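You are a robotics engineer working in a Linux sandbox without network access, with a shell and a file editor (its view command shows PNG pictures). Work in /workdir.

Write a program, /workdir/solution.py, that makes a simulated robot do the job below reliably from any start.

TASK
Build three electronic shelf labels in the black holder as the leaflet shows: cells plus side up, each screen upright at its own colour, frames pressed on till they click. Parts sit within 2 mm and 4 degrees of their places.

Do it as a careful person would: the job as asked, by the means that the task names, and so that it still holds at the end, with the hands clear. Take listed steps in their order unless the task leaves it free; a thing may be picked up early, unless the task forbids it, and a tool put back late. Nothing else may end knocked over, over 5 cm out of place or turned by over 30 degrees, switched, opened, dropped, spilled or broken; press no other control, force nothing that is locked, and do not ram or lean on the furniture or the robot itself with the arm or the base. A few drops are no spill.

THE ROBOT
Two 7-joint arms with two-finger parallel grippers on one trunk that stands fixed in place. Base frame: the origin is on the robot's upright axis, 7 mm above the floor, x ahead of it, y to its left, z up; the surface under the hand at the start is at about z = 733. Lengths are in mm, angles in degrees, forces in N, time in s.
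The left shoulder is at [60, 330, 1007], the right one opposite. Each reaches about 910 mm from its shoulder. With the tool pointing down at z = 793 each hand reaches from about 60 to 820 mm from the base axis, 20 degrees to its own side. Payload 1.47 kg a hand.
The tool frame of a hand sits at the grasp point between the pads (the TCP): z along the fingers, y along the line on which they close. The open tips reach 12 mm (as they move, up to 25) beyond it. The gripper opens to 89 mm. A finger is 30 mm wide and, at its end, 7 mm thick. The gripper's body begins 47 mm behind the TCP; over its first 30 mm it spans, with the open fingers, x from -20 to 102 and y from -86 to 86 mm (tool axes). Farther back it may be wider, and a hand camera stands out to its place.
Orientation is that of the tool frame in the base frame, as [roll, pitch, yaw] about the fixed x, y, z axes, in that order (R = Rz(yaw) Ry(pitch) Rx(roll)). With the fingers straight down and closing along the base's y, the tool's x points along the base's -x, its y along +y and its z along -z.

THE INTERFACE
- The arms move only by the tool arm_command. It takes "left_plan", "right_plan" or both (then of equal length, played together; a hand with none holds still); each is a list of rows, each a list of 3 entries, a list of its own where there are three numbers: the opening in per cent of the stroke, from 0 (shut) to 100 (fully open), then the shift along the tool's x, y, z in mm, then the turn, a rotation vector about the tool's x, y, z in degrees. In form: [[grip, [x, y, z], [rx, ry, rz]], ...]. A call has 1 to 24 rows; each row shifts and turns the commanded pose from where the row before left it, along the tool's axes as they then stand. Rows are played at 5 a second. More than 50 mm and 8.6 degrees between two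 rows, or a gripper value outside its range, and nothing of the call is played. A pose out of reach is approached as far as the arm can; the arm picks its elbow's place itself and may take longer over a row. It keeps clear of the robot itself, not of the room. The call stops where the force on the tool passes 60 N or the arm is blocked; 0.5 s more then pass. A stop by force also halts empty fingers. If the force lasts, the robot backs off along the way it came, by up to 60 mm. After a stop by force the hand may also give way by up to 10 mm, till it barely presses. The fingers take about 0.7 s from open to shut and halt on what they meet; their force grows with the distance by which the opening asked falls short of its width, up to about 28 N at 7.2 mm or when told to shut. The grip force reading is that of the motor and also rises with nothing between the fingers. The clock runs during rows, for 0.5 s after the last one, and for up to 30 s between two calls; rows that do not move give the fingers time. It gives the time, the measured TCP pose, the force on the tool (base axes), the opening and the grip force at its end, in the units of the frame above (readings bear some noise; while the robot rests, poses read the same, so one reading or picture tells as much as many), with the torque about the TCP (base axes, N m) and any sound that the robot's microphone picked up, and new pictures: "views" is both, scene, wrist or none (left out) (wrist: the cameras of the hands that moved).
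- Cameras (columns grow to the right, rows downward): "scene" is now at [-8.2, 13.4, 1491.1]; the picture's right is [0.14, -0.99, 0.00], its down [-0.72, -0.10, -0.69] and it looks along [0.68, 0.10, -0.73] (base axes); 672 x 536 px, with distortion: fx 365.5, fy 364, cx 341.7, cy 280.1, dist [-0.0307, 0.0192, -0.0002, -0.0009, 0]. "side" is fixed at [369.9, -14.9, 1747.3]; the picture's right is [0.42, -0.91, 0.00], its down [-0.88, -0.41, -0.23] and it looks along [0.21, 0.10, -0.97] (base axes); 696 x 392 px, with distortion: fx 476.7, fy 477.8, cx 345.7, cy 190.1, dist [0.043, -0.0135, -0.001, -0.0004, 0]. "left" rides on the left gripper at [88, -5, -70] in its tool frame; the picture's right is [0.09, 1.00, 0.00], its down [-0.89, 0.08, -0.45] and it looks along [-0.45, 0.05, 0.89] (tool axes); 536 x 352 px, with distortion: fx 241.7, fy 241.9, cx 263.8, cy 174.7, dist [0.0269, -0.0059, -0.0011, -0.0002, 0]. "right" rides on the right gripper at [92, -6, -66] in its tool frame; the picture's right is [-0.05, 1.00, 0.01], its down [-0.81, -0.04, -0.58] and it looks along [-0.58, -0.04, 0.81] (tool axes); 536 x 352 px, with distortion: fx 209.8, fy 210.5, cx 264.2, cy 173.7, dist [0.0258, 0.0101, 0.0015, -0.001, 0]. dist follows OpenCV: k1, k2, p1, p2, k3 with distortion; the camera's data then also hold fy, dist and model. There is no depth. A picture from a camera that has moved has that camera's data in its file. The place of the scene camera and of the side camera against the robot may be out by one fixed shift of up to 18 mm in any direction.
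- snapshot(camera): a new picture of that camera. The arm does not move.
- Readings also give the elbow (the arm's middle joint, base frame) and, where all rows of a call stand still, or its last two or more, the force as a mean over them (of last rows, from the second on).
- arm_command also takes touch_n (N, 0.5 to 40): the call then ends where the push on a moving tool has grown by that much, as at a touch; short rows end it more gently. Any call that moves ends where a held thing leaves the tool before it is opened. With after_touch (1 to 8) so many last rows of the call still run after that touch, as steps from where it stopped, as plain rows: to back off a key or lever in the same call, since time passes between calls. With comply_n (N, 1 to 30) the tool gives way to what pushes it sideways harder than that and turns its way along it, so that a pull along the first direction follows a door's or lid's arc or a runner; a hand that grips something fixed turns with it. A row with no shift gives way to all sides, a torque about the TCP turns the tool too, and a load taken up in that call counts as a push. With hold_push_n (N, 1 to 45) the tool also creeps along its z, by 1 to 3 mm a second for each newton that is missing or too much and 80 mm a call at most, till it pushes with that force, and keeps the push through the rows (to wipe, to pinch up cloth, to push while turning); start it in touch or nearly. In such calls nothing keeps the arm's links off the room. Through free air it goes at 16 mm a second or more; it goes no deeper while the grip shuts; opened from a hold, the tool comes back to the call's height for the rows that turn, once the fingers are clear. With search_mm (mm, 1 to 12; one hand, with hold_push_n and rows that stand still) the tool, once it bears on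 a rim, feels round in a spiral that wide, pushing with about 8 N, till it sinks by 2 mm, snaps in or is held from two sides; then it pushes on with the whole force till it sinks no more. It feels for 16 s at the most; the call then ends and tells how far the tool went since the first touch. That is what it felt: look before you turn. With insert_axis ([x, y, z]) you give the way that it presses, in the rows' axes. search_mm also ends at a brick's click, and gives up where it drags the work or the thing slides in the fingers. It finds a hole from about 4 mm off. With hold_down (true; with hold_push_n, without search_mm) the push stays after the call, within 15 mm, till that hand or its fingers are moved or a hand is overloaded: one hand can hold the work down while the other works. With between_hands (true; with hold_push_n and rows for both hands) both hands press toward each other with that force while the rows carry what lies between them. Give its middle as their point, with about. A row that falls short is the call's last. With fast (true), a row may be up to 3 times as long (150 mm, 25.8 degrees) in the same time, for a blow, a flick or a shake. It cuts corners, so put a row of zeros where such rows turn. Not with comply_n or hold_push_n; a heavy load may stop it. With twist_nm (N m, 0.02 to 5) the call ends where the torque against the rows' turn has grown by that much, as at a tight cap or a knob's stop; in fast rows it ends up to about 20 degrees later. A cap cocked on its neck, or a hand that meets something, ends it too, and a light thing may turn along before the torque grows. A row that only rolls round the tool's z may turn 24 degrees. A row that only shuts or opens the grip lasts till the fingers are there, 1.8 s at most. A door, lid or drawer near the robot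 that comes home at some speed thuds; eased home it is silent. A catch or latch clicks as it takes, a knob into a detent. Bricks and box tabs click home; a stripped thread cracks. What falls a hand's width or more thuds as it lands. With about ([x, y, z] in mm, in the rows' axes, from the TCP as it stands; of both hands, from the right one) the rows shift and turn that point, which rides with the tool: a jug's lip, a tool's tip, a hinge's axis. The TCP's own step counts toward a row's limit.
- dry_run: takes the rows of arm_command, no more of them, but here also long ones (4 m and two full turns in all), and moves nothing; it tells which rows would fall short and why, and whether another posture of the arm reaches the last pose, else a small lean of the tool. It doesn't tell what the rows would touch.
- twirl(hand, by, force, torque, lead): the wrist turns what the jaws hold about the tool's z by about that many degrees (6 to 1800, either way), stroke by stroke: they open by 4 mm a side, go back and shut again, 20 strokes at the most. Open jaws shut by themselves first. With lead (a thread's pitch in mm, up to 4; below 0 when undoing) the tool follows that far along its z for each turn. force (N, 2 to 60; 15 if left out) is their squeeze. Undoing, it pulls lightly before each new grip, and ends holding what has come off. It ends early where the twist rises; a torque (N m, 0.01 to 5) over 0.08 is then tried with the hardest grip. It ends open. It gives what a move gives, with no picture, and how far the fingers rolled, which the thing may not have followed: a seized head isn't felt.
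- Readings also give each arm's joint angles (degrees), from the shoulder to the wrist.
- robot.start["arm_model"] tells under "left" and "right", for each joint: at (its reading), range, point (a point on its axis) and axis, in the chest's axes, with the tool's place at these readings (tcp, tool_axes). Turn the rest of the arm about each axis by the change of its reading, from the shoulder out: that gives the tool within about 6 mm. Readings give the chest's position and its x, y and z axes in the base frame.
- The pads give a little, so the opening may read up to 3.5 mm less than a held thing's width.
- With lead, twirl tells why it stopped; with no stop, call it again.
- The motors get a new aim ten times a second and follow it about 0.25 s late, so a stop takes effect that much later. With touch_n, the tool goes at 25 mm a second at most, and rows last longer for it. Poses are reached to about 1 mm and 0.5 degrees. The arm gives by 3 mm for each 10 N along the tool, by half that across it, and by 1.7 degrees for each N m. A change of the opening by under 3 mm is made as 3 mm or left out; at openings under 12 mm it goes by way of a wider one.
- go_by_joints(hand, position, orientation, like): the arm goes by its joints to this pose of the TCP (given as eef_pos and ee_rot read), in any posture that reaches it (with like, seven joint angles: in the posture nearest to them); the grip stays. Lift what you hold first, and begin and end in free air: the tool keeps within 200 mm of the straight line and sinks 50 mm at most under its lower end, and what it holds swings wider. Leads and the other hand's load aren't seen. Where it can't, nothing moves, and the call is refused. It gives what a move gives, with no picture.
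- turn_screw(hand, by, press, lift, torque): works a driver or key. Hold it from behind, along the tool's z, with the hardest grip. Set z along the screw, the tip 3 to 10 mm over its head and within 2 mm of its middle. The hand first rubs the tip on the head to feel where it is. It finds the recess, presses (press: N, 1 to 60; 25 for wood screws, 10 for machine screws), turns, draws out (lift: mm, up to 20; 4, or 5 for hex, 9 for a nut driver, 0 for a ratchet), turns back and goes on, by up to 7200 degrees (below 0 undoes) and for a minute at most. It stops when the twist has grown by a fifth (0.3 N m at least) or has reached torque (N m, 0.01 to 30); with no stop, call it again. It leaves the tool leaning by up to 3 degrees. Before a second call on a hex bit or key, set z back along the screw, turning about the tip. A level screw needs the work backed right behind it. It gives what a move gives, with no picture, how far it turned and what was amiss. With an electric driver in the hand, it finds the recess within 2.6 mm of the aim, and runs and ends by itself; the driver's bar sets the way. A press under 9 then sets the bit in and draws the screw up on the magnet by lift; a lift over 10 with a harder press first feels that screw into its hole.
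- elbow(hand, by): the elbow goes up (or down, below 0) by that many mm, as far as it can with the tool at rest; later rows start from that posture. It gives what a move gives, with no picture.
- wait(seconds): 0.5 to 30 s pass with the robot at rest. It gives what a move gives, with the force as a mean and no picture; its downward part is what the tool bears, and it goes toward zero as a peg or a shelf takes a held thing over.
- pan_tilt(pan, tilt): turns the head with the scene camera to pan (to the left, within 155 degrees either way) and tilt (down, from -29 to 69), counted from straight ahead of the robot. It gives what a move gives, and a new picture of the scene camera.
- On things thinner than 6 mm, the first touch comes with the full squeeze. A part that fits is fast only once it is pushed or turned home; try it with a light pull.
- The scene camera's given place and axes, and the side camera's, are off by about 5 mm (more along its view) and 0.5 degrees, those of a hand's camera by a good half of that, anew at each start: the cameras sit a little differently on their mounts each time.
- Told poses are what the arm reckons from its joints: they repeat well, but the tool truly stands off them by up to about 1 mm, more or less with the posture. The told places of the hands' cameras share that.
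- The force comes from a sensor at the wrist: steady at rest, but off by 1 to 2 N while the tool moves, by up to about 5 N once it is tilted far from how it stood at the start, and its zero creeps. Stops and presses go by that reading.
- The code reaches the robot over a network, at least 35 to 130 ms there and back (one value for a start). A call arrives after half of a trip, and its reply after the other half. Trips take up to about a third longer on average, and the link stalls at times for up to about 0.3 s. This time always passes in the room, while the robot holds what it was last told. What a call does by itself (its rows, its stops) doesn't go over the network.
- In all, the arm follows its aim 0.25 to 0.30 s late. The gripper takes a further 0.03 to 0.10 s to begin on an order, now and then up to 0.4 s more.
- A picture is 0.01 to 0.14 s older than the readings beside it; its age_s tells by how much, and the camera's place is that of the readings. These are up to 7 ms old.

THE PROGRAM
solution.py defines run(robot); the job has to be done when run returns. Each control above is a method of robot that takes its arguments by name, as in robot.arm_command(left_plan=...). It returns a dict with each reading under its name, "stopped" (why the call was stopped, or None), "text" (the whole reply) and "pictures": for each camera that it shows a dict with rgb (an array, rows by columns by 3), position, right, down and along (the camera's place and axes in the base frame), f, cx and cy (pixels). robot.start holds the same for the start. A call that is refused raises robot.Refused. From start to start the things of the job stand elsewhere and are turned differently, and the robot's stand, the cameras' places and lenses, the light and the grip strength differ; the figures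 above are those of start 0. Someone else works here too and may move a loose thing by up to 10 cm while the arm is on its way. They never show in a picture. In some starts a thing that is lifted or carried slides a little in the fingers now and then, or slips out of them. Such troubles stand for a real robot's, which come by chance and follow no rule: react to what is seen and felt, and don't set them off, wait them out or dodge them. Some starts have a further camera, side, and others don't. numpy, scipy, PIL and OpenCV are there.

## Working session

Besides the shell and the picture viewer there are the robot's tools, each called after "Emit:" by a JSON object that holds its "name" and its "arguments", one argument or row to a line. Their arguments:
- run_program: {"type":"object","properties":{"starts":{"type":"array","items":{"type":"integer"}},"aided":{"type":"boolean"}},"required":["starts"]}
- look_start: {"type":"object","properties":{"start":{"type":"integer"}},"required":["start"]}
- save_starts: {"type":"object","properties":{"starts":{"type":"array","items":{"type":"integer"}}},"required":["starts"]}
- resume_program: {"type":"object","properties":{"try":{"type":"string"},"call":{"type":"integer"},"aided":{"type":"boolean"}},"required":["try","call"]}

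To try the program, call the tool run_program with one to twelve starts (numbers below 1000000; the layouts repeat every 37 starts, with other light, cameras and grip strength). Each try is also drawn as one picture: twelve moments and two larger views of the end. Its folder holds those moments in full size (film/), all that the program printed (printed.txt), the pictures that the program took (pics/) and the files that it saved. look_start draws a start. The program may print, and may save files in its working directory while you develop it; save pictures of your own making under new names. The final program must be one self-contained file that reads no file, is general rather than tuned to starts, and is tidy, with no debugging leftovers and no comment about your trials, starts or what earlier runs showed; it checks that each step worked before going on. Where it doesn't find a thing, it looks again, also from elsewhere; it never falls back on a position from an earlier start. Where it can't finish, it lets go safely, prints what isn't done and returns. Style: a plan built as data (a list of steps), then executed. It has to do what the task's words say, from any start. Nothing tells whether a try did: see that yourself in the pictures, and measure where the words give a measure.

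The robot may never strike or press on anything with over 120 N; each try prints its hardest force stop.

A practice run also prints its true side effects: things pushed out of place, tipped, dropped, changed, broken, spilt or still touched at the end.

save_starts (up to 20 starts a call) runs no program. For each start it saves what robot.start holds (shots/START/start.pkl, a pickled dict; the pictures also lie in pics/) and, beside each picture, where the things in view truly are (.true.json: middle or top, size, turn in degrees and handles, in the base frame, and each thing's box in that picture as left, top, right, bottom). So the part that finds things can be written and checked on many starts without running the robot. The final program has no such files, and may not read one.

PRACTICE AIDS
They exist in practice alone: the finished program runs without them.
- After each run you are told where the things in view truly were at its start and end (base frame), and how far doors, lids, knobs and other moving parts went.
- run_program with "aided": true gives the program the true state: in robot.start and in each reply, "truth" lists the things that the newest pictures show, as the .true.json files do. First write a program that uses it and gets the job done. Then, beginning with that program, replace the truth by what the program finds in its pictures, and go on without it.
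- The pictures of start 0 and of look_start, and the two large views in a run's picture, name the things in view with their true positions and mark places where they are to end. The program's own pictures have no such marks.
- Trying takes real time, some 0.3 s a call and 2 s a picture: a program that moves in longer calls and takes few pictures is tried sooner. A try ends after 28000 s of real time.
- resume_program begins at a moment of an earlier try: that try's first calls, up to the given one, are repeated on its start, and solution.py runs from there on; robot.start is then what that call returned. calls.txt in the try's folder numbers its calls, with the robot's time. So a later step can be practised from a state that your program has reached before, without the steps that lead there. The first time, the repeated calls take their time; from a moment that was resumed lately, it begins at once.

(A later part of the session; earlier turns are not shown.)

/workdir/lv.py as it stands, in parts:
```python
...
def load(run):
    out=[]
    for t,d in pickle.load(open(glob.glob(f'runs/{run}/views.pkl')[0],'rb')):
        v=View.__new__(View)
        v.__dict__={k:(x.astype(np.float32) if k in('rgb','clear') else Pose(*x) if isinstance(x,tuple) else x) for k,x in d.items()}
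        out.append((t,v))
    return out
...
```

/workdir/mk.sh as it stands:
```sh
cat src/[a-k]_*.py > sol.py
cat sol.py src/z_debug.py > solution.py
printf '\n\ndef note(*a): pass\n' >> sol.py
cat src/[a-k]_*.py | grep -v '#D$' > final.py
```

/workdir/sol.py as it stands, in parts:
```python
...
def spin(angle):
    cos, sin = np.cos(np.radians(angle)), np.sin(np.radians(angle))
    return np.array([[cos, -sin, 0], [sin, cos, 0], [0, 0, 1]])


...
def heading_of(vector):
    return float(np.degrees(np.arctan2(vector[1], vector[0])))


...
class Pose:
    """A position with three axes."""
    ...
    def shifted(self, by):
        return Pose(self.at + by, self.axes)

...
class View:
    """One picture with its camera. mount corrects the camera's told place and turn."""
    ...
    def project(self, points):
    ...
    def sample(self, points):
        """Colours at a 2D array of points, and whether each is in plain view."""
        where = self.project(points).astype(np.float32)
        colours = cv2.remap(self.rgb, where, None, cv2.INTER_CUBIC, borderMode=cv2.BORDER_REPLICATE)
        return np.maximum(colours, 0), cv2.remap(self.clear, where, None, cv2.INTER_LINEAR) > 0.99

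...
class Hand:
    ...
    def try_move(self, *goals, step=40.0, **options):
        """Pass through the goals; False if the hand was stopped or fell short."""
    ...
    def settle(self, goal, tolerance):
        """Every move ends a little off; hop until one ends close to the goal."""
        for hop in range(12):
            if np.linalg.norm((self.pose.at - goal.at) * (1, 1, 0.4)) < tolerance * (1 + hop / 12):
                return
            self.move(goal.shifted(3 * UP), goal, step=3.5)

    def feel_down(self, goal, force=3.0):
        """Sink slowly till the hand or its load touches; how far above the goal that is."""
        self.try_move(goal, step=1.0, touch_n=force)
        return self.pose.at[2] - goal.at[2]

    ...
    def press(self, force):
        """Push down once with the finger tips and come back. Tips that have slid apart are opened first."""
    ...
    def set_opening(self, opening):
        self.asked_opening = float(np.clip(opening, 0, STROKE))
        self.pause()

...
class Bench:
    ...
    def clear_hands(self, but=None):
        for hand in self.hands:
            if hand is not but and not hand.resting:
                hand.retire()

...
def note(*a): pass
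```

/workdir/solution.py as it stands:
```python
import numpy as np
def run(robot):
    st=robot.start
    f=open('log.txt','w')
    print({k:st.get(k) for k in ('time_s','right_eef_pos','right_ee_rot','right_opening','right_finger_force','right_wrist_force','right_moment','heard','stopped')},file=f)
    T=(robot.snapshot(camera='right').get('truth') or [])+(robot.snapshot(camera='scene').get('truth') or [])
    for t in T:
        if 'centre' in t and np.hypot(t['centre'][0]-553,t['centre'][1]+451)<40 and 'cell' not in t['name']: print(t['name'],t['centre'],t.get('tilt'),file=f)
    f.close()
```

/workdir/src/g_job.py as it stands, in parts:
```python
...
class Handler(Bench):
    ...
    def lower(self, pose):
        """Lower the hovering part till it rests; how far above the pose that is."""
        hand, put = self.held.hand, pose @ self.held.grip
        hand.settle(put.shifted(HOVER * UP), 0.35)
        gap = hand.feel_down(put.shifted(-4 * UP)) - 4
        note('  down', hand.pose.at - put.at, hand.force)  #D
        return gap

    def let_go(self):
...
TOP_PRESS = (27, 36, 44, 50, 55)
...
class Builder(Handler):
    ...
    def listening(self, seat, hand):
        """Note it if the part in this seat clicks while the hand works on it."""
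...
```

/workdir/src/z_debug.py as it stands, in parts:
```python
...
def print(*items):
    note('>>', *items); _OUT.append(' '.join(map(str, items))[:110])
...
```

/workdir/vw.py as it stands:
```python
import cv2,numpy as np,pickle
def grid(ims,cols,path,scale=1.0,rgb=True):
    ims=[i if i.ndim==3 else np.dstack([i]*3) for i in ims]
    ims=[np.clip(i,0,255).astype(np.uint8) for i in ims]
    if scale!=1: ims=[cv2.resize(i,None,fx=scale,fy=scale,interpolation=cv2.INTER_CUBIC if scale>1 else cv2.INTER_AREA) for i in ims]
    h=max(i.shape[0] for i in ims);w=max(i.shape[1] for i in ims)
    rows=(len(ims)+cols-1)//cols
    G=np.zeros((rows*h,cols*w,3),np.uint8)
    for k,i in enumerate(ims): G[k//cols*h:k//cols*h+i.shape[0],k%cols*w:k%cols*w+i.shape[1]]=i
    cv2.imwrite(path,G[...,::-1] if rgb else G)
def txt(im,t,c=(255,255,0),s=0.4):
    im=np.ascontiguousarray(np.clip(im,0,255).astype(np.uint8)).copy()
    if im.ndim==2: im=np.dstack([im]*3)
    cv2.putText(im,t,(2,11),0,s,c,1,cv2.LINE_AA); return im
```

Emit:
{"name": "resume_program", "arguments": {
  "try": "051_start421",
  "call": 650,
  "aided": true
}}

```text
start 421: the program ran to its end; ended at 879 s after 2 calls; force stops 0; side effects: el frame is still touched; picture: runs/056_start421/film.png
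truly, at the start (base frame, mm): label back shell middle [497.0, -144.0, 747.0], turned -140.0 degrees; coin cell middle [576.0, -213.0, 758.0], turned -113.0 degrees; coin cell middle [354.0, -593.0, 758.0], turned 62.0 degrees; white price screen middle [469.0, -400.0, 758.0], turned 63.0 degrees; label back shell middle [450.0, -263.0, 747.0], turned -101.0 degrees; coin cell middle [639.0, -226.0, 758.0], turned 67.0 degrees; coin cell middle [404.0, -631.0, 758.0], turned 30.0 degrees; yellow price screen middle [501.0, -308.0, 758.0], turned -108.0 degrees; label back shell middle [361.0, -325.0, 747.0], turned -103.0 degrees; coin cell middle [696.0, -236.0, 758.0], turned 112.0 degrees; coin cell middle [448.0, -665.0, 758.0], turned 84.0 degrees; red price screen middle [427.0, -495.0, 758.0], turned -113.0 degrees; label front frame middle [339.0, -407.0, 745.0], turned -25.0 degrees; label front frame middle [270.0, -468.0, 745.0], turned -68.0 degrees; label front frame middle [238.0, -571.0, 745.0], turned -61.0 degrees; green header board middle [96.0, -711.0, 782.0], turned -113.0 degrees
truly, at the end (base frame, mm): label back shell middle [608.0, -366.0, 755.0], turned -123.0 degrees; white price screen middle [608.0, -366.0, 761.0], turned -122.0 degrees; label back shell middle [499.0, -537.0, 755.0], turned -123.0 degrees; yellow price screen middle [553.0, -452.0, 761.0], turned -122.0 degrees; label back shell middle [553.0, -452.0, 755.0], turned -123.0 degrees; red price screen middle [498.0, -537.0, 761.0], turned -123.0 degrees; label front frame middle [499.0, -537.0, 764.0], turned -123.0 degrees; label front frame middle [553.0, -452.0, 766.0], turned 57.0 degrees; label front frame middle [608.0, -366.0, 763.0], turned -123.0 degrees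; screen board middle [467.0, -401.0, 748.0], turned -112.0 degrees; cell board middle [401.0, -627.0, 748.0], turned -124.0 degrees; cell board middle [637.0, -223.0, 748.0], turned -101.0 degrees; shelf label leaflet middle [719.0, -625.0, 864.0], turned -115.0 degrees; thumb nut middle [275.0, -641.0, 747.0], turned -179.0 degrees; sign post middle [441.0, -769.0, 817.0], turned -106.0 degrees; post block middle [401.0, -757.0, 751.0], turned -16.0 degrees
```

Emit:
{"name": "resume_program", "arguments": {
  "try": "051_start421",
  "call": 652,
  "aided": true
}}

```text
start 421: the program ran to its end; ended at 881 s after 2 calls; force stops 0; side effects: the hand isn't clear of el frame; picture: runs/057_start421/film.png
truly, at the start (base frame, mm): label back shell middle [497.0, -144.0, 747.0], turned -140.0 degrees; coin cell middle [576.0, -213.0, 758.0], turned -113.0 degrees; coin cell middle [354.0, -593.0, 758.0], turned 62.0 degrees; white price screen middle [469.0, -400.0, 758.0], turned 63.0 degrees; label back shell middle [450.0, -263.0, 747.0], turned -101.0 degrees; coin cell middle [639.0, -226.0, 758.0], turned 67.0 degrees; coin cell middle [404.0, -631.0, 758.0], turned 30.0 degrees; yellow price screen middle [501.0, -308.0, 758.0], turned -108.0 degrees; label back shell middle [361.0, -325.0, 747.0], turned -103.0 degrees; coin cell middle [696.0, -236.0, 758.0], turned 112.0 degrees; coin cell middle [448.0, -665.0, 758.0], turned 84.0 degrees; red price screen middle [427.0, -495.0, 758.0], turned -113.0 degrees; label front frame middle [339.0, -407.0, 745.0], turned -25.0 degrees; label front frame middle [270.0, -468.0, 745.0], turned -68.0 degrees; label front frame middle [238.0, -571.0, 745.0], turned -61.0 degrees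; green header board middle [96.0, -711.0, 782.0], turned -113.0 degrees
truly, at the end (base frame, mm): label back shell middle [608.0, -366.0, 755.0], turned -123.0 degrees; white price screen middle [608.0, -366.0, 761.0], turned -122.0 degrees; label back shell middle [498.0, -538.0, 755.0], turned -123.0 degrees; yellow price screen middle [553.0, -451.0, 761.0], turned -123.0 degrees; label back shell middle [553.0, -451.0, 755.0], turned -123.0 degrees; red price screen middle [498.0, -537.0, 761.0], turned -123.0 degrees; label front frame middle [498.0, -538.0, 764.0], turned -123.0 degrees; label front frame middle [540.0, -465.0, 766.0], turned 57.0 degrees; label front frame middle [608.0, -366.0, 763.0], turned -123.0 degrees; screen board middle [467.0, -401.0, 748.0], turned -112.0 degrees; cell board middle [401.0, -627.0, 748.0], turned -124.0 degrees; shelf label leaflet middle [719.0, -625.0, 864.0], turned -115.0 degrees; cell board middle [637.0, -223.0, 748.0], turned -101.0 degrees; thumb nut middle [275.0, -641.0, 747.0], turned -179.0 degrees; sign post middle [441.0, -769.0, 817.0], turned -106.0 degrees; post block middle [401.0, -757.0, 751.0], turned -16.0 degrees
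```

```bash
cd /workdir; for r in 056 057; do head -4 runs/${r}_start421/log.txt; done
```

```text
{'time_s': 878.8, 'right_eef_pos': [543.2, -442.8, 791.4], 'right_ee_rot': [-179.6, -61.9, -32.8], 'right_opening': 61.7, 'right_finger_force': 0.0, 'right_wrist_force': [0.3, 2.6, 0.3], 'right_moment': [0.07, -0.05, -0.01], 'heard': None, 'stopped': 'stopped in row 2 (right hand): the held thing left the tool; the commanded pose is now the measured one'}
yellow price screen [553.0, -452.0, 761.0] 0
label back shell [553.0, -452.0, 755.0] 0
label front frame [553.0, -452.0, 766.0] 4
{'time_s': 881.0, 'right_eef_pos': [543.0, -444.9, 802.4], 'right_ee_rot': [-179.9, -61.8, -32.6], 'right_opening': 83.5, 'right_finger_force': 0.0, 'right_wrist_force': [-0.2, 0.1, -0.1], 'right_moment': [-0.02, -0.01, -0.03], 'heard': None, 'stopped': None}
yellow price screen [553.0, -451.0, 761.0] 0
label back shell [553.0, -451.0, 755.0] 0
label front frame [540.0, -465.0, 766.0] 10
```

```bash
cd /workdir && cp final.py solution.py && grep -h "top gap" runs/0[3-4]*/log.txt | awk '{print $3}' | python3 -c "
import sys,numpy as np
a=np.array([float(x) for x in sys.stdin]);print(len(a),np.sort(a)[:12],np.percentile(a,[5,50,95]),np.sort(a)[-8:])"; grep -n "top gap -[1-9]" runs/0[3-4]*/log.txt | head -20; sed -n 460,490p src/g_job.py
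```

```text
166 [-2.21 -2.21 -0.63 -0.53 -0.43 -0.43 -0.24 -0.18 -0.18 -0.08  0.02  0.02] [-0.155  1.06   2.29 ] [2.29 2.39 2.45 2.49 2.57 3.12 3.22 3.32]
runs/041_start24/log.txt:595:  top gap -2.21
runs/041_start24/log.txt:597:  top gap -2.21
    def press_top(self, seat):
        """Press the frame ever harder, with a finger tip on each of its ends, till it clicks.

        The hand leans far, since a hard push along open fingers folds their tips.
        """
        opening = (FRAME.length - 17) * self.scale
        self.clear_hands()
        hands = sorted(self.ready, key=lambda hand: apart(hand.shoulder, self.seat_pose(seat).at))
        hand, tool = self.press_tool(seat, opening, [(hand, lean) for lean in (62, 55, 48, 40) for hand in hands])
        note('  top', hand.side, opening, 180 - tool.tilt)  #D
        hand.asked_opening = opening
        hand.move(hand.overhead(tool), tool.shifted(15 * UP))
        for force in TOP_PRESS:
            with self.listening(seat, hand):
                hand.set_opening(opening)
                hand.settle(tool.shifted(9 * UP), 0.5)
                proud = hand.feel_down(tool.shifted(-4 * UP), 2) - 4 > 5.5
                note('  top gap', hand.pose.at[2] - tool.at[2])  #D
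                if not proud:
                    hand.press(force)
                hand.set_opening(opening + 22)
                hand.try_move(tool.shifted(12 * UP), step=6)
            if seat in self.clicked or proud:
                break
        self.clear_hands()

    def press_home(self, seat):
        """Have the frame click and see that the label sits in the holder. A frame that will not click is refitted."""
        self.build_in(seat)
        if seat not in self.clicked:
            self.press_top(seat)
```

```bash
cd /workdir && sed -n 585,606p runs/041_start24/log.txt | sed 's/  */ /g' | cut -c1-170; grep -n "^cal" runs/041_start24/log.txt
```

```text
 bear 16 [-0.1 0. -1.7] [-1.7 -2. 17.9] 74.90
 bear 22 [ -2. -0.8 -10.7] [ 1.5 -0.7 13.5] 75.20
 eased [ -1.1 -0.3 -10.2] [-5.1 -2.1 3.6] 75.20
 [view 158] view_over 1517.10
 SEATED frame 0.99 [0.11 0.69 1.01] [0. 0. 0.27]
 off [ 1.23 -1.18 0. ] [ 0. -0.4 0.2] [-13.7, -18.8, -5.3, 121.2, -1.7, 77.2, -18.6]
press frame 1 home 1521.50
 top left 57.78 62.00
 off [ 0.63 1.04 -0.91] [ 0.14 -0.1 0.27] [-107.3, -70.6, 116.5, 124.1, -9.1, -40.4, 71.7]
 off [ 0.53 -1.06 0.99] [ 0.14 -0.1 -0.13] [-107.5, -71.7, 117.0, 123.6, -8.4, -41.0, 71.8]
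 top gap -2.21
 press 27 [-1.5 -0.7 -0.5] [ 5.7 -2.1 28.5] 54.70 [-5.8, -41.9, 71.9]
 top gap -2.21
 ! snap None 1546.30
 press 36 [-0.9 0.1 -2.5] [ 3. -2.1 39.6] 59.00 [-5.6, -43.0, 71.4]
 ! stopped in row 3 (left hand): the held thing left the tool; the commanded pose is now the measured one 1547.50
 [view 159] view_over 1559.00
 SEATED frame 0.82 [-0.35 0.75 0.05] [ 0. 0. -0.01]
press frame 2 home 1562.80
 top left 57.78 62.00
 off [-0.24 1.51 -0.41] [0.15 0.2 0.07] [-11.3, 47.9, 46.0, 110.5, -137.0, 51.8, 127.7]
 top gap 1.19
18:cal left 6 touch -0.48 [ 2.63  0.09 -1.21 -0.06  0.44 -0.29] [684.69  54.94 752.43] -91.21 101.37
31:cal right 6 touch -0.02 [ 0.19  1.29 -0.96 -0.03  0.55  0.07] [684.38  54.68 753.63] -91.15 101.36
```

```bash
cd /workdir && python3 - <<'E'
p='src/g_job.py';s=open(p).read()
old=s[s.index("        for force in TOP_PRESS:"):s.index("        self.clear_hands()\n\n    def press_home")]
new='''        gaps = []
        for force in TOP_PRESS:
            with self.listening(seat, hand):
                hand.set_opening(opening)
                hand.settle(tool.shifted(9 * UP), 0.5)
                gaps.append(hand.feel_down(tool.shifted(-4 * UP), 2) - 4)
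                note('  top gap', gaps[-1])  #D
                in_place = gaps[0] - 3.5 < gaps[-1] < 5.5
                if in_place:
                    hand.press(force)
                hand.set_opening(opening + 22)
                hand.try_move(tool.shifted(12 * UP), step=6)
            if seat in self.clicked or not in_place:
                break
'''
s=s.replace(old,new)
a='''        gap = hand.feel_down(put.shifted(-4 * UP)) - 4
'''
i=s.index(a);j=s.index('        return gap\n',i)+len('        return gap\n')
print(s[i:j])
s=s[:i]+'        return hand.feel_down(put.shifted(-4 * UP)) - 4\n'+s[j:]
open(p,'w').write(s)
E
for f in src/[a-k]_*.py; do printf "%s: head[%s] tail[%s]\n" $f "$(head -2 $f | cut -c1-20 | tr '\n' '|')" "$(tail -2 $f | cut -c1-20| tr '\n' '|')"; done
```

```text
        gap = hand.feel_down(put.shifted(-4 * UP)) - 4
        note('  down', hand.pose.at - put.at, hand.force)  #D
        return gap

src/a_base.py: head["""Build three elect||] tail[    return Pose(read||]
src/b_models.py: head[|# ------------------|] tail[    half = np.array(|    return pose([(*h|]
src/c_vision.py: head[|# ------------------|] tail[|    return unpack(le|]
src/d_hand.py: head[|# ------------------|] tail[            except s|                self|]
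src/e_route.py: head[||] tail[        found.append|    return sorted((l|]
src/f_bench.py: head[||] tail[    def forget(self,|        self.loose[s|]
src/g_job.py: head[||] tail[            self.dou|            self.set|]
src/h_plan.py: head[||] tail[            return|    print('All three|]
```

```bash
cd /workdir && for f in src/b_models.py src/c_vision.py src/d_hand.py; do python3 - $f <<'E'
import sys
p=sys.argv[1];s=open(p).read()
open(p,'w').write('\n\n'+s.lstrip('\n'))
E
done; python3 - <<'E'
p='/workdir/src/a_base.py';s=open(p).read();open(p,'w').write(s.rstrip('\n')+'\n')
E
sh mk.sh && cp final.py solution.py && diff runs/051_start421/solution.py solution.py; python3 -c "import solution; print(len(solution.PLAN))"; awk 'length>120' solution.py | wc -l; grep -c "note(" solution.py; cp -r src old/src_058
```

```text
199a200
> 
514a516
> 
1110,1111c1112
<         gap = hand.feel_down(put.shifted(-4 * UP)) - 4
<         return gap
---
>         return hand.feel_down(put.shifted(-4 * UP)) - 4
1399a1401
>         gaps = []
1404,1405c1406,1408
<                 proud = hand.feel_down(tool.shifted(-4 * UP), 2) - 4 > 5.5
<                 if not proud:
---
>                 gaps.append(hand.feel_down(tool.shifted(-4 * UP), 2) - 4)
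>                 in_place = gaps[0] - 3.5 < gaps[-1] < 5.5
>                 if in_place:
1409c1412
<             if seat in self.clicked or proud:
---
>             if seat in self.clicked or not in_place:
23
0
0
```

```bash
cd /workdir && cmp solution.py final.py && echo same; ls runs | tail -3
```

```text
same
055_start421
056_start421
057_start421
```

Emit:
{"name": "run_program", "arguments": {
  "starts": [555,558,566,567,570,572,573,574,578,580,586,587]
}}

```text
start 555: the program ran to its end; ended at 853 s after 596 calls; force stops 0; side effects: none; picture: runs/058_start555/film.png
truly, at the start (base frame, mm): label back shell middle [436.0, 273.0, 739.0], turned -94.0 degrees; coin cell middle [639.0, 241.0, 751.0], turned -93.0 degrees; coin cell middle [632.0, -212.0, 751.0], turned 102.0 degrees; white price screen middle [598.0, 144.0, 750.0], turned -89.0 degrees; label back shell middle [476.0, 142.0, 739.0], turned -94.0 degrees; coin cell middle [697.0, 224.0, 751.0], turned -95.0 degrees; coin cell middle [692.0, -214.0, 751.0], turned 70.0 degrees; yellow price screen middle [592.0, 39.0, 750.0], turned 109.0 degrees; label back shell middle [435.0, 13.0, 739.0], turned -95.0 degrees; coin cell middle [756.0, 208.0, 751.0], turned -113.0 degrees; coin cell middle [752.0, -220.0, 751.0], turned 95.0 degrees; red price screen middle [573.0, -68.0, 750.0], turned 64.0 degrees; label front frame middle [469.0, -77.0, 737.0], turned -25.0 degrees; label front frame middle [457.0, -189.0, 737.0], turned -119.0 degrees; label front frame middle [541.0, -272.0, 737.0], turned -4.0 degrees; folded blue t-shirt middle [600.0, 455.0, 764.0], turned -88.0 degrees
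truly, at the end (base frame, mm): label back shell middle [690.0, -68.0, 746.0], turned -89.0 degrees; coin cell middle [687.0, 97.0, 747.0], turned -118.0 degrees; coin cell middle [691.0, -82.0, 747.0], turned 131.0 degrees; white price screen middle [686.0, 111.0, 752.0], turned -89.0 degrees; label back shell middle [687.0, 111.0, 746.0], turned -89.0 degrees; coin cell middle [688.0, 35.0, 747.0], turned -116.0 degrees; coin cell middle [689.0, 8.0, 747.0], turned 97.0 degrees; yellow price screen middle [689.0, 21.0, 752.0], turned -89.0 degrees; label back shell middle [688.0, 21.0, 746.0], turned -89.0 degrees; coin cell middle [686.0, 124.0, 747.0], turned -133.0 degrees; coin cell middle [690.0, -55.0, 747.0], turned 118.0 degrees; red price screen middle [691.0, -68.0, 752.0], turned -89.0 degrees; label front frame middle [688.0, 21.0, 753.0], turned -89.0 degrees; label front frame middle [687.0, 111.0, 753.0], turned -89.0 degrees; label front frame middle [690.0, -68.0, 753.0], turned -89.0 degrees; green header board middle [458.0, -441.0, 771.0], turned -91.0 degrees
All three labels are built and their frames have clicked.

start 558: the program ran to its end; ended at 864 s after 624 calls; force stops 0; side effects: none; picture: runs/058_start558/film.png
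truly, at the start (base frame, mm): label back shell middle [496.0, -114.0, 755.0], turned -43.0 degrees; coin cell middle [662.0, 153.0, 766.0], turned -90.0 degrees; coin cell middle [658.0, -340.0, 766.0], turned 81.0 degrees; white price screen middle [649.0, 56.0, 767.0], turned 107.0 degrees; label back shell middle [469.0, -316.0, 755.0], turned -102.0 degrees; coin cell middle [720.0, 157.0, 766.0], turned 76.0 degrees; coin cell middle [717.0, -345.0, 766.0], turned 98.0 degrees; yellow price screen middle [638.0, -141.0, 767.0], turned -81.0 degrees; label back shell middle [565.0, 148.0, 755.0], turned 95.0 degrees; coin cell middle [781.0, 165.0, 766.0], turned 83.0 degrees; coin cell middle [776.0, -351.0, 766.0], turned -108.0 degrees; red price screen middle [651.0, -41.0, 767.0], turned 88.0 degrees; label front frame middle [532.0, -28.0, 753.0], turned -85.0 degrees; label front frame middle [517.0, 76.0, 753.0], turned 99.0 degrees; label front frame middle [578.0, -279.0, 753.0], turned -114.0 degrees; thumb nut middle [525.0, -374.0, 756.0], turned -134.0 degrees
truly, at the end (base frame, mm): label back shell middle [737.0, -75.0, 763.0], turned -98.0 degrees; coin cell middle [723.0, -178.0, 763.0], turned -119.0 degrees; coin cell middle [735.0, -89.0, 763.0], turned 109.0 degrees; white price screen middle [749.0, 15.0, 768.0], turned -98.0 degrees; label back shell middle [725.0, -164.0, 763.0], turned -98.0 degrees; coin cell middle [747.0, 1.0, 763.0], turned 53.0 degrees; coin cell middle [726.0, -151.0, 763.0], turned 127.0 degrees; yellow price screen middle [738.0, -75.0, 768.0], turned -98.0 degrees; label back shell middle [749.0, 14.0, 763.0], turned 82.0 degrees; coin cell middle [751.0, 28.0, 763.0], turned 55.0 degrees; coin cell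 middle [739.0, -62.0, 763.0], turned -85.0 degrees; red price screen middle [725.0, -165.0, 768.0], turned -98.0 degrees; label front frame middle [737.0, -75.0, 770.0], turned -98.0 degrees; label front frame middle [749.0, 14.0, 770.0], turned 82.0 degrees; label front frame middle [725.0, -164.0, 770.0], turned -98.0 degrees; green header board middle [450.0, -478.0, 791.0], turned -95.0 degrees
All three labels are built and their frames have clicked.

start 566: the program ran to its end; ended at 840 s after 613 calls; force stops 0; side effects: none; picture: runs/058_start566/film.png
truly, at the start (base frame, mm): label back shell middle [503.0, 194.0, 755.0], turned -96.0 degrees; coin cell middle [646.0, 161.0, 766.0], turned 94.0 degrees; coin cell middle [570.0, -276.0, 766.0], turned -126.0 degrees; white price screen middle [585.0, 79.0, 766.0], turned -110.0 degrees; label back shell middle [454.0, 87.0, 755.0], turned -92.0 degrees; coin cell middle [700.0, 160.0, 766.0], turned 57.0 degrees; coin cell middle [620.0, -302.0, 766.0], turned -120.0 degrees; yellow price screen middle [550.0, -9.0, 766.0], turned -79.0 degrees; label back shell middle [441.0, -39.0, 755.0], turned -118.0 degrees; coin cell middle [757.0, 149.0, 766.0], turned -70.0 degrees; coin cell middle [670.0, -330.0, 766.0], turned -116.0 degrees; red price screen middle [515.0, -113.0, 766.0], turned 66.0 degrees; label front frame middle [443.0, -143.0, 753.0], turned -81.0 degrees; label front frame middle [393.0, -248.0, 753.0], turned -93.0 degrees; label front frame middle [491.0, -240.0, 753.0], turned 86.0 degrees; thumb nut middle [472.0, -349.0, 756.0], turned -48.0 degrees
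truly, at the end (base frame, mm): label back shell middle [696.0, 28.0, 763.0], turned -102.0 degrees; coin cell middle [679.0, -57.0, 763.0], turned 68.0 degrees; coin cell middle [652.0, -187.0, 763.0], turned -99.0 degrees; white price screen middle [696.0, 28.0, 769.0], turned -101.0 degrees; label back shell middle [655.0, -172.0, 763.0], turned -102.0 degrees; coin cell middle [693.0, 12.0, 763.0], turned 32.0 degrees; coin cell middle [673.0, -87.0, 763.0], turned -93.0 degrees; yellow price screen middle [676.0, -72.0, 769.0], turned -101.0 degrees; label back shell middle [676.0, -72.0, 763.0], turned -101.0 degrees; coin cell middle [699.0, 42.0, 763.0], turned -94.0 degrees; coin cell middle [658.0, -157.0, 763.0], turned -92.0 degrees; red price screen middle [655.0, -172.0, 769.0], turned -102.0 degrees; label front frame middle [655.0, -172.0, 771.0], turned -101.0 degrees; label front frame middle [696.0, 28.0, 771.0], turned -102.0 degrees; label front frame middle [676.0, -72.0, 771.0], turned 79.0 degrees; green header board middle [375.0, -470.0, 787.0], turned -112.0 degrees
All three labels are built and their frames have clicked.

start 567: the program ran to its end; ended at 897 s after 646 calls; force stops 0; side effects: none; picture: runs/058_start567/film.png
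truly, at the start (base frame, mm): label back shell middle [535.0, 104.0, 754.0], turned -130.0 degrees; coin cell middle [618.0, 110.0, 766.0], turned 92.0 degrees; coin cell middle [557.0, -349.0, 766.0], turned -89.0 degrees; white price screen middle [594.0, -205.0, 765.0], turned -117.0 degrees; label back shell middle [474.0, -151.0, 754.0], turned -137.0 degrees; coin cell middle [676.0, 105.0, 766.0], turned -79.0 degrees; coin cell middle [613.0, -367.0, 766.0], turned 82.0 degrees; yellow price screen middle [628.0, -108.0, 765.0], turned -99.0 degrees; label back shell middle [540.0, -86.0, 754.0], turned -125.0 degrees; coin cell middle [733.0, 96.0, 766.0], turned 86.0 degrees; coin cell middle [663.0, -382.0, 766.0], turned -105.0 degrees; red price screen middle [665.0, -17.0, 765.0], turned 76.0 degrees; label front frame middle [566.0, 32.0, 752.0], turned -117.0 degrees; label front frame middle [401.0, -280.0, 752.0], turned 60.0 degrees; label front frame middle [443.0, -337.0, 752.0], turned -101.0 degrees; sign post middle [577.0, -456.0, 836.0], turned -108.0 degrees
truly, at the end (base frame, mm): label back shell middle [725.0, -50.0, 761.0], turned -105.0 degrees; coin cell middle [706.0, -124.0, 762.0], turned 64.0 degrees; coin cell middle [722.0, -63.0, 762.0], turned -58.0 degrees; white price screen middle [725.0, -50.0, 767.0], turned -105.0 degrees; label back shell middle [702.0, -137.0, 761.0], turned -105.0 degrees; coin cell middle [677.0, -237.0, 762.0], turned -111.0 degrees; coin cell middle [683.0, -211.0, 762.0], turned 110.0 degrees; yellow price screen middle [702.0, -137.0, 767.0], turned -105.0 degrees; label back shell middle [679.0, -224.0, 761.0], turned -105.0 degrees; coin cell middle [728.0, -37.0, 762.0], turned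 61.0 degrees; coin cell middle [699.0, -150.0, 762.0], turned -78.0 degrees; red price screen middle [679.0, -224.0, 767.0], turned -105.0 degrees; label front frame middle [702.0, -137.0, 768.0], turned -104.0 degrees; label front frame middle [725.0, -50.0, 768.0], turned 75.0 degrees; label front frame middle [679.0, -224.0, 768.0], turned -105.0 degrees; green header board middle [364.0, -517.0, 787.0], turned -106.0 degrees
All three labels are built and their frames have clicked.

start 570: the program ran to its end; ended at 820 s after 590 calls; force stops 1, the hardest at 60 N; side effects: none; picture: runs/058_start570/film.png
truly, at the start (base frame, mm): label back shell middle [481.0, 219.0, 751.0], turned -84.0 degrees; coin cell middle [682.0, 226.0, 763.0], turned -96.0 degrees; coin cell middle [590.0, -301.0, 763.0], turned -79.0 degrees; white price screen middle [543.0, 51.0, 763.0], turned 97.0 degrees; label back shell middle [447.0, 117.0, 751.0], turned -97.0 degrees; coin cell middle [745.0, 216.0, 763.0], turned -132.0 degrees; coin cell middle [650.0, -288.0, 763.0], turned -87.0 degrees; yellow price screen middle [576.0, -157.0, 763.0], turned -96.0 degrees; label back shell middle [477.0, -10.0, 751.0], turned -118.0 degrees; coin cell middle [806.0, 204.0, 763.0], turned -83.0 degrees; coin cell middle [713.0, -277.0, 763.0], turned -63.0 degrees; red price screen middle [561.0, -63.0, 763.0], turned 125.0 degrees; label front frame middle [435.0, -122.0, 749.0], turned -128.0 degrees; label front frame middle [454.0, -309.0, 749.0], turned -177.0 degrees; label front frame middle [467.0, -230.0, 749.0], turned -95.0 degrees; screen board middle [562.0, -58.0, 753.0], turned -80.0 degrees
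truly, at the end (base frame, mm): label back shell middle [677.0, -105.0, 759.0], turned -93.0 degrees; coin cell middle [682.0, -3.0, 759.0], turned -120.0 degrees; coin cell middle [677.0, -119.0, 759.0], turned -47.0 degrees; white price screen middle [685.0, 74.0, 764.0], turned -93.0 degrees; label back shell middle [685.0, 73.0, 759.0], turned -93.0 degrees; coin cell middle [684.0, 60.0, 759.0], turned -155.0 degrees; coin cell middle [678.0, -92.0, 759.0], turned -58.0 degrees; yellow price screen middle [681.0, -17.0, 764.0], turned -93.0 degrees; label back shell middle [681.0, -17.0, 759.0], turned -93.0 degrees; coin cell middle [686.0, 87.0, 759.0], turned -102.0 degrees; coin cell middle [681.0, -30.0, 759.0], turned -37.0 degrees; red price screen middle [677.0, -105.0, 764.0], turned -93.0 degrees; label front frame middle [681.0, -17.0, 765.0], turned -93.0 degrees; label front frame middle [685.0, 73.0, 765.0], turned -93.0 degrees; label front frame middle [677.0, -105.0, 765.0], turned -93.0 degrees; green header board middle [426.0, -459.0, 784.0], turned -80.0 degrees
All three labels are built and their frames have clicked.

start 572: the program ran to its end; ended at 904 s after 666 calls; force stops 0; side effects: none; picture: runs/058_start572/film.png
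truly, at the start (base frame, mm): label back shell middle [480.0, 200.0, 756.0], turned -83.0 degrees; coin cell middle [610.0, 184.0, 767.0], turned 86.0 degrees; coin cell middle [637.0, -298.0, 767.0], turned 109.0 degrees; white price screen middle [596.0, -156.0, 768.0], turned 74.0 degrees; label back shell middle [477.0, 101.0, 756.0], turned -83.0 degrees; coin cell middle [662.0, 174.0, 767.0], turned 59.0 degrees; coin cell middle [694.0, -296.0, 767.0], turned 100.0 degrees; yellow price screen middle [564.0, 49.0, 768.0], turned 99.0 degrees; label back shell middle [453.0, 3.0, 756.0], turned -91.0 degrees; coin cell middle [718.0, 166.0, 767.0], turned 85.0 degrees; coin cell middle [750.0, -296.0, 767.0], turned 72.0 degrees; red price screen middle [576.0, -51.0, 768.0], turned 79.0 degrees; label front frame middle [448.0, -91.0, 754.0], turned -164.0 degrees; label front frame middle [418.0, -199.0, 754.0], turned -93.0 degrees; label front frame middle [497.0, -284.0, 754.0], turned -5.0 degrees; green header board middle [406.0, -428.0, 789.0], turned -105.0 degrees
truly, at the end (base frame, mm): label back shell middle [703.0, 50.0, 764.0], turned -96.0 degrees; coin cell middle [694.0, -31.0, 764.0], turned 58.0 degrees; coin cell middle [691.0, -59.0, 764.0], turned 138.0 degrees; white price screen middle [702.0, 50.0, 769.0], turned -96.0 degrees; label back shell middle [683.0, -141.0, 764.0], turned -96.0 degrees; coin cell middle [701.0, 35.0, 764.0], turned 34.0 degrees; coin cell middle [684.0, -127.0, 764.0], turned 129.0 degrees; yellow price screen middle [692.0, -45.0, 769.0], turned -96.0 degrees; label back shell middle [692.0, -45.0, 764.0], turned -96.0 degrees; coin cell middle [704.0, 64.0, 764.0], turned 60.0 degrees; coin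 cell middle [681.0, -155.0, 764.0], turned 93.0 degrees; red price screen middle [683.0, -140.0, 769.0], turned -96.0 degrees; label front frame middle [703.0, 50.0, 771.0], turned -96.0 degrees; label front frame middle [692.0, -45.0, 771.0], turned -96.0 degrees; label front frame middle [683.0, -141.0, 771.0], turned -96.0 degrees; green header board middle [406.0, -428.0, 789.0], turned -105.0 degrees
All three labels are built and their frames have clicked.

start 573: the program ran to its end; ended at 1015 s after 692 calls; force stops 0; side effects: none; picture: runs/058_start573/film.png
truly, at the start (base frame, mm): label back shell middle [437.0, 219.0, 750.0], turned -88.0 degrees; coin cell middle [614.0, 206.0, 761.0], turned -77.0 degrees; coin cell middle [601.0, -277.0, 761.0], turned -68.0 degrees; white price screen middle [558.0, 148.0, 763.0], turned 67.0 degrees; label back shell middle [471.0, 113.0, 750.0], turned -51.0 degrees; coin cell middle [671.0, 220.0, 761.0], turned -87.0 degrees; coin cell middle [657.0, -258.0, 761.0], turned -90.0 degrees; yellow price screen middle [570.0, -54.0, 763.0], turned 91.0 degrees; label back shell middle [437.0, 9.0, 750.0], turned -92.0 degrees; coin cell middle [731.0, 236.0, 761.0], turned 106.0 degrees; coin cell middle [709.0, -235.0, 761.0], turned -58.0 degrees; red price screen middle [556.0, 47.0, 763.0], turned 93.0 degrees; label front frame middle [463.0, -67.0, 748.0], turned 172.0 degrees; label front frame middle [436.0, -279.0, 748.0], turned -145.0 degrees; label front frame middle [483.0, -170.0, 748.0], turned -104.0 degrees; thumb nut middle [543.0, -315.0, 751.0], turned -97.0 degrees
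truly, at the end (base frame, mm): label back shell middle [672.0, -88.0, 758.0], turned -90.0 degrees; coin cell middle [671.0, 80.0, 758.0], turned -99.0 degrees; coin cell middle [672.0, -11.0, 758.0], turned -34.0 degrees; white price screen middle [672.0, 94.0, 763.0], turned -90.0 degrees; label back shell middle [672.0, 3.0, 758.0], turned -90.0 degrees; coin cell middle [672.0, 17.0, 758.0], turned -113.0 degrees; coin cell middle [671.0, -102.0, 758.0], turned -59.0 degrees; yellow price screen middle [672.0, 3.0, 763.0], turned -90.0 degrees; label back shell middle [672.0, 94.0, 758.0], turned -90.0 degrees; coin cell middle [672.0, 107.0, 758.0], turned 81.0 degrees; coin cell middle [671.0, -74.0, 758.0], turned -35.0 degrees; red price screen middle [671.0, -88.0, 763.0], turned -90.0 degrees; label front frame middle [672.0, -88.0, 765.0], turned 90.0 degrees; label front frame middle [672.0, 94.0, 765.0], turned -90.0 degrees; label front frame middle [672.0, 3.0, 765.0], turned -90.0 degrees; green header board middle [440.0, -452.0, 785.0], turned -89.0 degrees
All three labels are built and their frames have clicked.

start 574: the program ran to its end; ended at 986 s after 669 calls; force stops 0; side effects: none; picture: runs/058_start574/film.png
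truly, at the start (base frame, mm): label back shell middle [561.0, 216.0, 755.0], turned -114.0 degrees; coin cell middle [656.0, 244.0, 765.0], turned 86.0 degrees; coin cell middle [641.0, -258.0, 765.0], turned 79.0 degrees; white price screen middle [617.0, 151.0, 767.0], turned -105.0 degrees; label back shell middle [520.0, 129.0, 755.0], turned -116.0 degrees; coin cell middle [709.0, 246.0, 765.0], turned -72.0 degrees; coin cell middle [700.0, -260.0, 765.0], turned 100.0 degrees; yellow price screen middle [605.0, 43.0, 767.0], turned 93.0 degrees; label back shell middle [510.0, 10.0, 755.0], turned -113.0 degrees; coin cell middle [772.0, 251.0, 765.0], turned -70.0 degrees; coin cell middle [754.0, -256.0, 765.0], turned 100.0 degrees; red price screen middle [587.0, -52.0, 767.0], turned 54.0 degrees; label front frame middle [488.0, -90.0, 753.0], turned 143.0 degrees; label front frame middle [499.0, -226.0, 753.0], turned -82.0 degrees; label front frame middle [573.0, -170.0, 753.0], turned 57.0 degrees; thumb nut middle [542.0, -312.0, 756.0], turned -101.0 degrees
truly, at the end (base frame, mm): label back shell middle [765.0, 82.0, 763.0], turned -98.0 degrees; coin cell middle [767.0, 96.0, 763.0], turned 54.0 degrees; coin cell middle [736.0, -124.0, 763.0], turned 109.0 degrees; white price screen middle [765.0, 82.0, 769.0], turned -98.0 degrees; label back shell middle [751.0, -13.0, 763.0], turned -98.0 degrees; coin cell middle [763.0, 68.0, 763.0], turned -107.0 degrees; coin cell middle [740.0, -95.0, 763.0], turned 127.0 degrees; yellow price screen middle [751.0, -14.0, 768.0], turned -98.0 degrees; label back shell middle [738.0, -109.0, 763.0], turned -98.0 degrees; coin cell middle [752.0, 1.0, 763.0], turned -98.0 degrees; coin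 cell middle [749.0, -28.0, 763.0], turned 126.0 degrees; red price screen middle [738.0, -109.0, 768.0], turned -98.0 degrees; label front frame middle [751.0, -13.0, 770.0], turned 83.0 degrees; label front frame middle [738.0, -109.0, 770.0], turned -98.0 degrees; label front frame middle [765.0, 82.0, 770.0], turned 82.0 degrees; green header board middle [452.0, -398.0, 791.0], turned -99.0 degrees
All three labels are built and their frames have clicked.

start 578: the program ran to its end; ended at 803 s after 576 calls; force stops 0; side effects: none; picture: runs/058_start578/film.png
truly, at the start (base frame, mm): label back shell middle [531.0, 136.0, 753.0], turned -103.0 degrees; coin cell middle [602.0, 147.0, 766.0], turned 77.0 degrees; coin cell middle [576.0, -355.0, 766.0], turned -139.0 degrees; white price screen middle [523.0, -220.0, 765.0], turned -108.0 degrees; label back shell middle [475.0, -64.0, 753.0], turned -103.0 degrees; coin cell middle [644.0, 117.0, 766.0], turned 61.0 degrees; coin cell middle [634.0, -372.0, 766.0], turned -110.0 degrees; yellow price screen middle [539.0, -125.0, 765.0], turned -97.0 degrees; label back shell middle [369.0, -110.0, 753.0], turned -86.0 degrees; coin cell middle [698.0, 90.0, 766.0], turned -114.0 degrees; coin cell middle [681.0, -385.0, 766.0], turned -130.0 degrees; red price screen middle [562.0, -29.0, 765.0], turned 94.0 degrees; label front frame middle [439.0, -232.0, 751.0], turned 102.0 degrees; label front frame middle [356.0, -309.0, 751.0], turned -127.0 degrees; label front frame middle [461.0, -331.0, 751.0], turned 98.0 degrees; sign post middle [534.0, -432.0, 830.0], turned -97.0 degrees
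truly, at the end (base frame, mm): label back shell middle [637.0, 10.0, 761.0], turned -98.0 degrees; coin cell middle [627.0, -70.0, 762.0], turned 57.0 degrees; coin cell middle [611.0, -193.0, 762.0], turned -104.0 degrees; white price screen middle [638.0, 10.0, 767.0], turned -98.0 degrees; label back shell middle [613.0, -179.0, 761.0], turned -97.0 degrees; coin cell middle [636.0, -4.0, 762.0], turned 37.0 degrees; coin cell middle [624.0, -98.0, 762.0], turned -88.0 degrees; yellow price screen middle [626.0, -84.0, 767.0], turned -97.0 degrees; label back shell middle [626.0, -84.0, 761.0], turned -97.0 degrees; coin cell middle [639.0, 25.0, 762.0], turned -130.0 degrees; coin cell middle [615.0, -165.0, 762.0], turned -107.0 degrees; red price screen middle [613.0, -179.0, 767.0], turned -97.0 degrees; label front frame middle [626.0, -84.0, 769.0], turned 83.0 degrees; label front frame middle [637.0, 10.0, 769.0], turned -98.0 degrees; label front frame middle [613.0, -179.0, 769.0], turned 83.0 degrees; sign post middle [534.0, -432.0, 830.0], turned -97.0 degrees
All three labels are built and their frames have clicked.

start 580: the program ran to its end; ended at 842 s after 605 calls; force stops 0; side effects: none; picture: runs/058_start580/film.png
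truly, at the start (base frame, mm): label back shell middle [456.0, 186.0, 739.0], turned -97.0 degrees; coin cell middle [576.0, 190.0, 749.0], turned 83.0 degrees; coin cell middle [690.0, -288.0, 749.0], turned -108.0 degrees; white price screen middle [593.0, -37.0, 749.0], turned -63.0 degrees; label back shell middle [453.0, 72.0, 739.0], turned -84.0 degrees; coin cell middle [638.0, 185.0, 749.0], turned 88.0 degrees; coin cell middle [747.0, -292.0, 749.0], turned 99.0 degrees; yellow price screen middle [620.0, -133.0, 749.0], turned -88.0 degrees; label back shell middle [508.0, -311.0, 739.0], turned 77.0 degrees; coin cell middle [701.0, 185.0, 749.0], turned -88.0 degrees; coin cell middle [808.0, -292.0, 749.0], turned -55.0 degrees; red price screen middle [574.0, 75.0, 749.0], turned 88.0 degrees; label front frame middle [527.0, -135.0, 737.0], turned -59.0 degrees; label front frame middle [521.0, -36.0, 737.0], turned 95.0 degrees; label front frame middle [612.0, -260.0, 737.0], turned 96.0 degrees; cell board middle [638.0, 187.0, 739.0], turned -94.0 degrees
truly, at the end (base frame, mm): label back shell middle [697.0, 77.0, 747.0], turned -84.0 degrees; coin cell middle [705.0, -6.0, 747.0], turned 52.0 degrees; coin cell middle [708.0, -35.0, 747.0], turned -76.0 degrees; white price screen middle [697.0, 77.0, 752.0], turned -84.0 degrees; label back shell middle [717.0, -116.0, 747.0], turned -84.0 degrees; coin cell middle [698.0, 62.0, 747.0], turned 64.0 degrees; coin cell middle [715.0, -102.0, 747.0], turned 125.0 degrees; yellow price screen middle [706.0, -21.0, 752.0], turned -84.0 degrees; label back shell middle [706.0, -21.0, 747.0], turned 96.0 degrees; coin cell middle [695.0, 91.0, 747.0], turned -109.0 degrees; coin cell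 middle [718.0, -131.0, 747.0], turned -29.0 degrees; red price screen middle [717.0, -116.0, 752.0], turned -84.0 degrees; label front frame middle [717.0, -116.0, 754.0], turned -84.0 degrees; label front frame middle [697.0, 77.0, 754.0], turned 96.0 degrees; label front frame middle [706.0, -21.0, 754.0], turned 96.0 degrees; green header board middle [524.0, -510.0, 770.0], turned -82.0 degrees
All three labels are built and their frames have clicked.

start 586: the program ran to its end; ended at 883 s after 621 calls; force stops 0; side effects: none; picture: runs/058_start586/film.png
truly, at the start (base frame, mm): label back shell middle [486.0, 244.0, 746.0], turned -69.0 degrees; coin cell middle [595.0, 255.0, 757.0], turned 102.0 degrees; coin cell middle [713.0, -131.0, 757.0], turned -95.0 degrees; white price screen middle [639.0, 49.0, 759.0], turned 84.0 degrees; label back shell middle [502.0, -63.0, 746.0], turned 92.0 degrees; coin cell middle [653.0, 277.0, 757.0], turned -88.0 degrees; coin cell middle [769.0, -115.0, 757.0], turned 105.0 degrees; yellow price screen middle [598.0, 147.0, 759.0], turned -75.0 degrees; label back shell middle [465.0, 145.0, 746.0], turned -72.0 degrees; coin cell middle [704.0, 296.0, 757.0], turned -48.0 degrees; coin cell middle [827.0, -103.0, 757.0], turned 117.0 degrees; red price screen middle [667.0, -39.0, 759.0], turned 97.0 degrees; label front frame middle [488.0, 48.0, 744.0], turned 89.0 degrees; label front frame middle [552.0, -220.0, 744.0], turned 175.0 degrees; label front frame middle [612.0, -137.0, 744.0], turned 24.0 degrees; green header board middle [596.0, -395.0, 780.0], turned -81.0 degrees
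truly, at the end (base frame, mm): label back shell middle [717.0, 173.0, 754.0], turned -80.0 degrees; coin cell middle [731.0, 94.0, 754.0], turned 73.0 degrees; coin cell middle [752.0, -25.0, 754.0], turned -71.0 degrees; white price screen middle [717.0, 172.0, 759.0], turned -81.0 degrees; label back shell middle [749.0, -12.0, 754.0], turned 100.0 degrees; coin cell middle [720.0, 159.0, 754.0], turned -110.0 degrees; coin cell middle [747.0, 2.0, 754.0], turned 130.0 degrees; yellow price screen middle [733.0, 80.0, 759.0], turned -80.0 degrees; label back shell middle [733.0, 80.0, 754.0], turned -80.0 degrees; coin cell middle [715.0, 187.0, 754.0], turned -73.0 degrees; coin cell middle [735.0, 66.0, 754.0], turned 124.0 degrees; red price screen middle [749.0, -11.0, 759.0], turned -80.0 degrees; label front frame middle [717.0, 173.0, 761.0], turned 100.0 degrees; label front frame middle [749.0, -12.0, 761.0], turned 100.0 degrees; label front frame middle [733.0, 80.0, 761.0], turned 100.0 degrees; folded blue t-shirt middle [580.0, 495.0, 770.0], turned -79.0 degrees
All three labels are built and their frames have clicked.

start 587: the program ran to its end; ended at 990 s after 698 calls; force stops 0; side effects: none; picture: runs/058_start587/film.png
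truly, at the start (base frame, mm): label back shell middle [535.0, -230.0, 748.0], turned -113.0 degrees; coin cell middle [615.0, 227.0, 758.0], turned 100.0 degrees; coin cell middle [690.0, -192.0, 758.0], turned -88.0 degrees; white price screen middle [678.0, -83.0, 758.0], turned 115.0 degrees; label back shell middle [525.0, -55.0, 748.0], turned -131.0 degrees; coin cell middle [674.0, 248.0, 758.0], turned -42.0 degrees; coin cell middle [751.0, -175.0, 758.0], turned 110.0 degrees; yellow price screen middle [610.0, 121.0, 758.0], turned -100.0 degrees; label back shell middle [561.0, 59.0, 748.0], turned -76.0 degrees; coin cell middle [728.0, 275.0, 758.0], turned 127.0 degrees; coin cell middle [811.0, -160.0, 758.0], turned -67.0 degrees; red price screen middle [647.0, 19.0, 758.0], turned 99.0 degrees; label front frame middle [484.0, 131.0, 746.0], turned 89.0 degrees; label front frame middle [601.0, -164.0, 746.0], turned -74.0 degrees; label front frame middle [488.0, 232.0, 746.0], turned -79.0 degrees; thumb nut middle [590.0, -325.0, 748.0], turned -59.0 degrees
truly, at the end (base frame, mm): label back shell middle [739.0, 54.0, 756.0], turned -84.0 degrees; coin cell middle [738.0, 68.0, 756.0], turned 73.0 degrees; coin cell middle [751.0, -55.0, 756.0], turned -58.0 degrees; white price screen middle [729.0, 148.0, 761.0], turned -84.0 degrees; label back shell middle [729.0, 148.0, 756.0], turned -84.0 degrees; coin cell middle [728.0, 162.0, 756.0], turned -65.0 degrees; coin cell middle [748.0, -27.0, 756.0], turned 139.0 degrees; yellow price screen middle [739.0, 54.0, 761.0], turned -84.0 degrees; label back shell middle [749.0, -41.0, 756.0], turned -84.0 degrees; coin cell middle [731.0, 134.0, 756.0], turned 104.0 degrees; coin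 cell middle [741.0, 40.0, 756.0], turned -44.0 degrees; red price screen middle [749.0, -42.0, 761.0], turned -84.0 degrees; label front frame middle [739.0, 54.0, 763.0], turned 96.0 degrees; label front frame middle [749.0, -41.0, 763.0], turned -84.0 degrees; label front frame middle [729.0, 148.0, 763.0], turned -84.0 degrees; green header board middle [574.0, -464.0, 782.0], turned -100.0 degrees
All three labels are built and their frames have clicked.
```

```bash
cd /workdir && python3 - <<'E'
import cv2,glob,json,numpy as np
from vw import *
import solution as S
T={555:((687,111),(690,-68),749),558:((749,14),(725,-164),765),566:((696,28),(655,-172),766),567:((725,-50),(679,-224),764),
570:((685,73),(677,-105),761),572:((703,50),(683,-141),766),573:((672,94),(672,-88),760),574:((765,82),(738,-109),766),
578:((637,10),(613,-179),764),580:((697,77),(717,-116),749),586:((717,173),(749,-12),756),587:((729,148),(749,-41),758)}
ends=[];cells=[]
for s,(a,b,z) in T.items():
    d=f'runs/058_start{s}'
    fs=sorted(glob.glob(d+'/pics/*.png'),key=lambda f:int(f.split('/')[-1].split('_')[0]))
    assert open(d+'/solution.py').read()==open('solution.py').read()
    ends.append(txt(cv2.imread(fs[-2])[30:260],str(s)))
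    a,b=np.array([*a,z],float),np.array([*b,z],float);sc=np.linalg.norm(b-a)/190.4;R=S.spin(S.heading_of(b-a))
    V=[]
    for f in fs[-60:]:
        p=json.load(open(f.replace('.png','.json')));p['rgb']=cv2.imread(f)[...,::-1];V.append((f,S.View(p)))
    for k in (0,.5,1):
        P=S.Pose(a+k*(b-a),R);out=np.zeros((110,190,3))
        for f,v in V[::-1]:
            px=v.project(P.at)
            if not(100<px[0]<430 and 40<px[1]<260): continue
            if all(S.fit(v,S.CELL,P@S.Pose((x*14.3*sc,0,0)),sc,(3,3,.3,0,0,0),4).quality>.7 for x in(-1,1)):
                g=np.stack(np.broadcast_arrays(np.linspace(-42,42,190)[None],np.linspace(24,-24,110)[:,None],0),-1)
                out=txt(v.sample(P(g*sc))[0],f'{s} {f.split("/")[-1][:3]}');break
        cells.append(out)
grid(ends,3,'/tmp/gends.png',rgb=False);grid(cells,6,'/tmp/gcells.png',scale=1.2)
E
```

```text
(no output)
```

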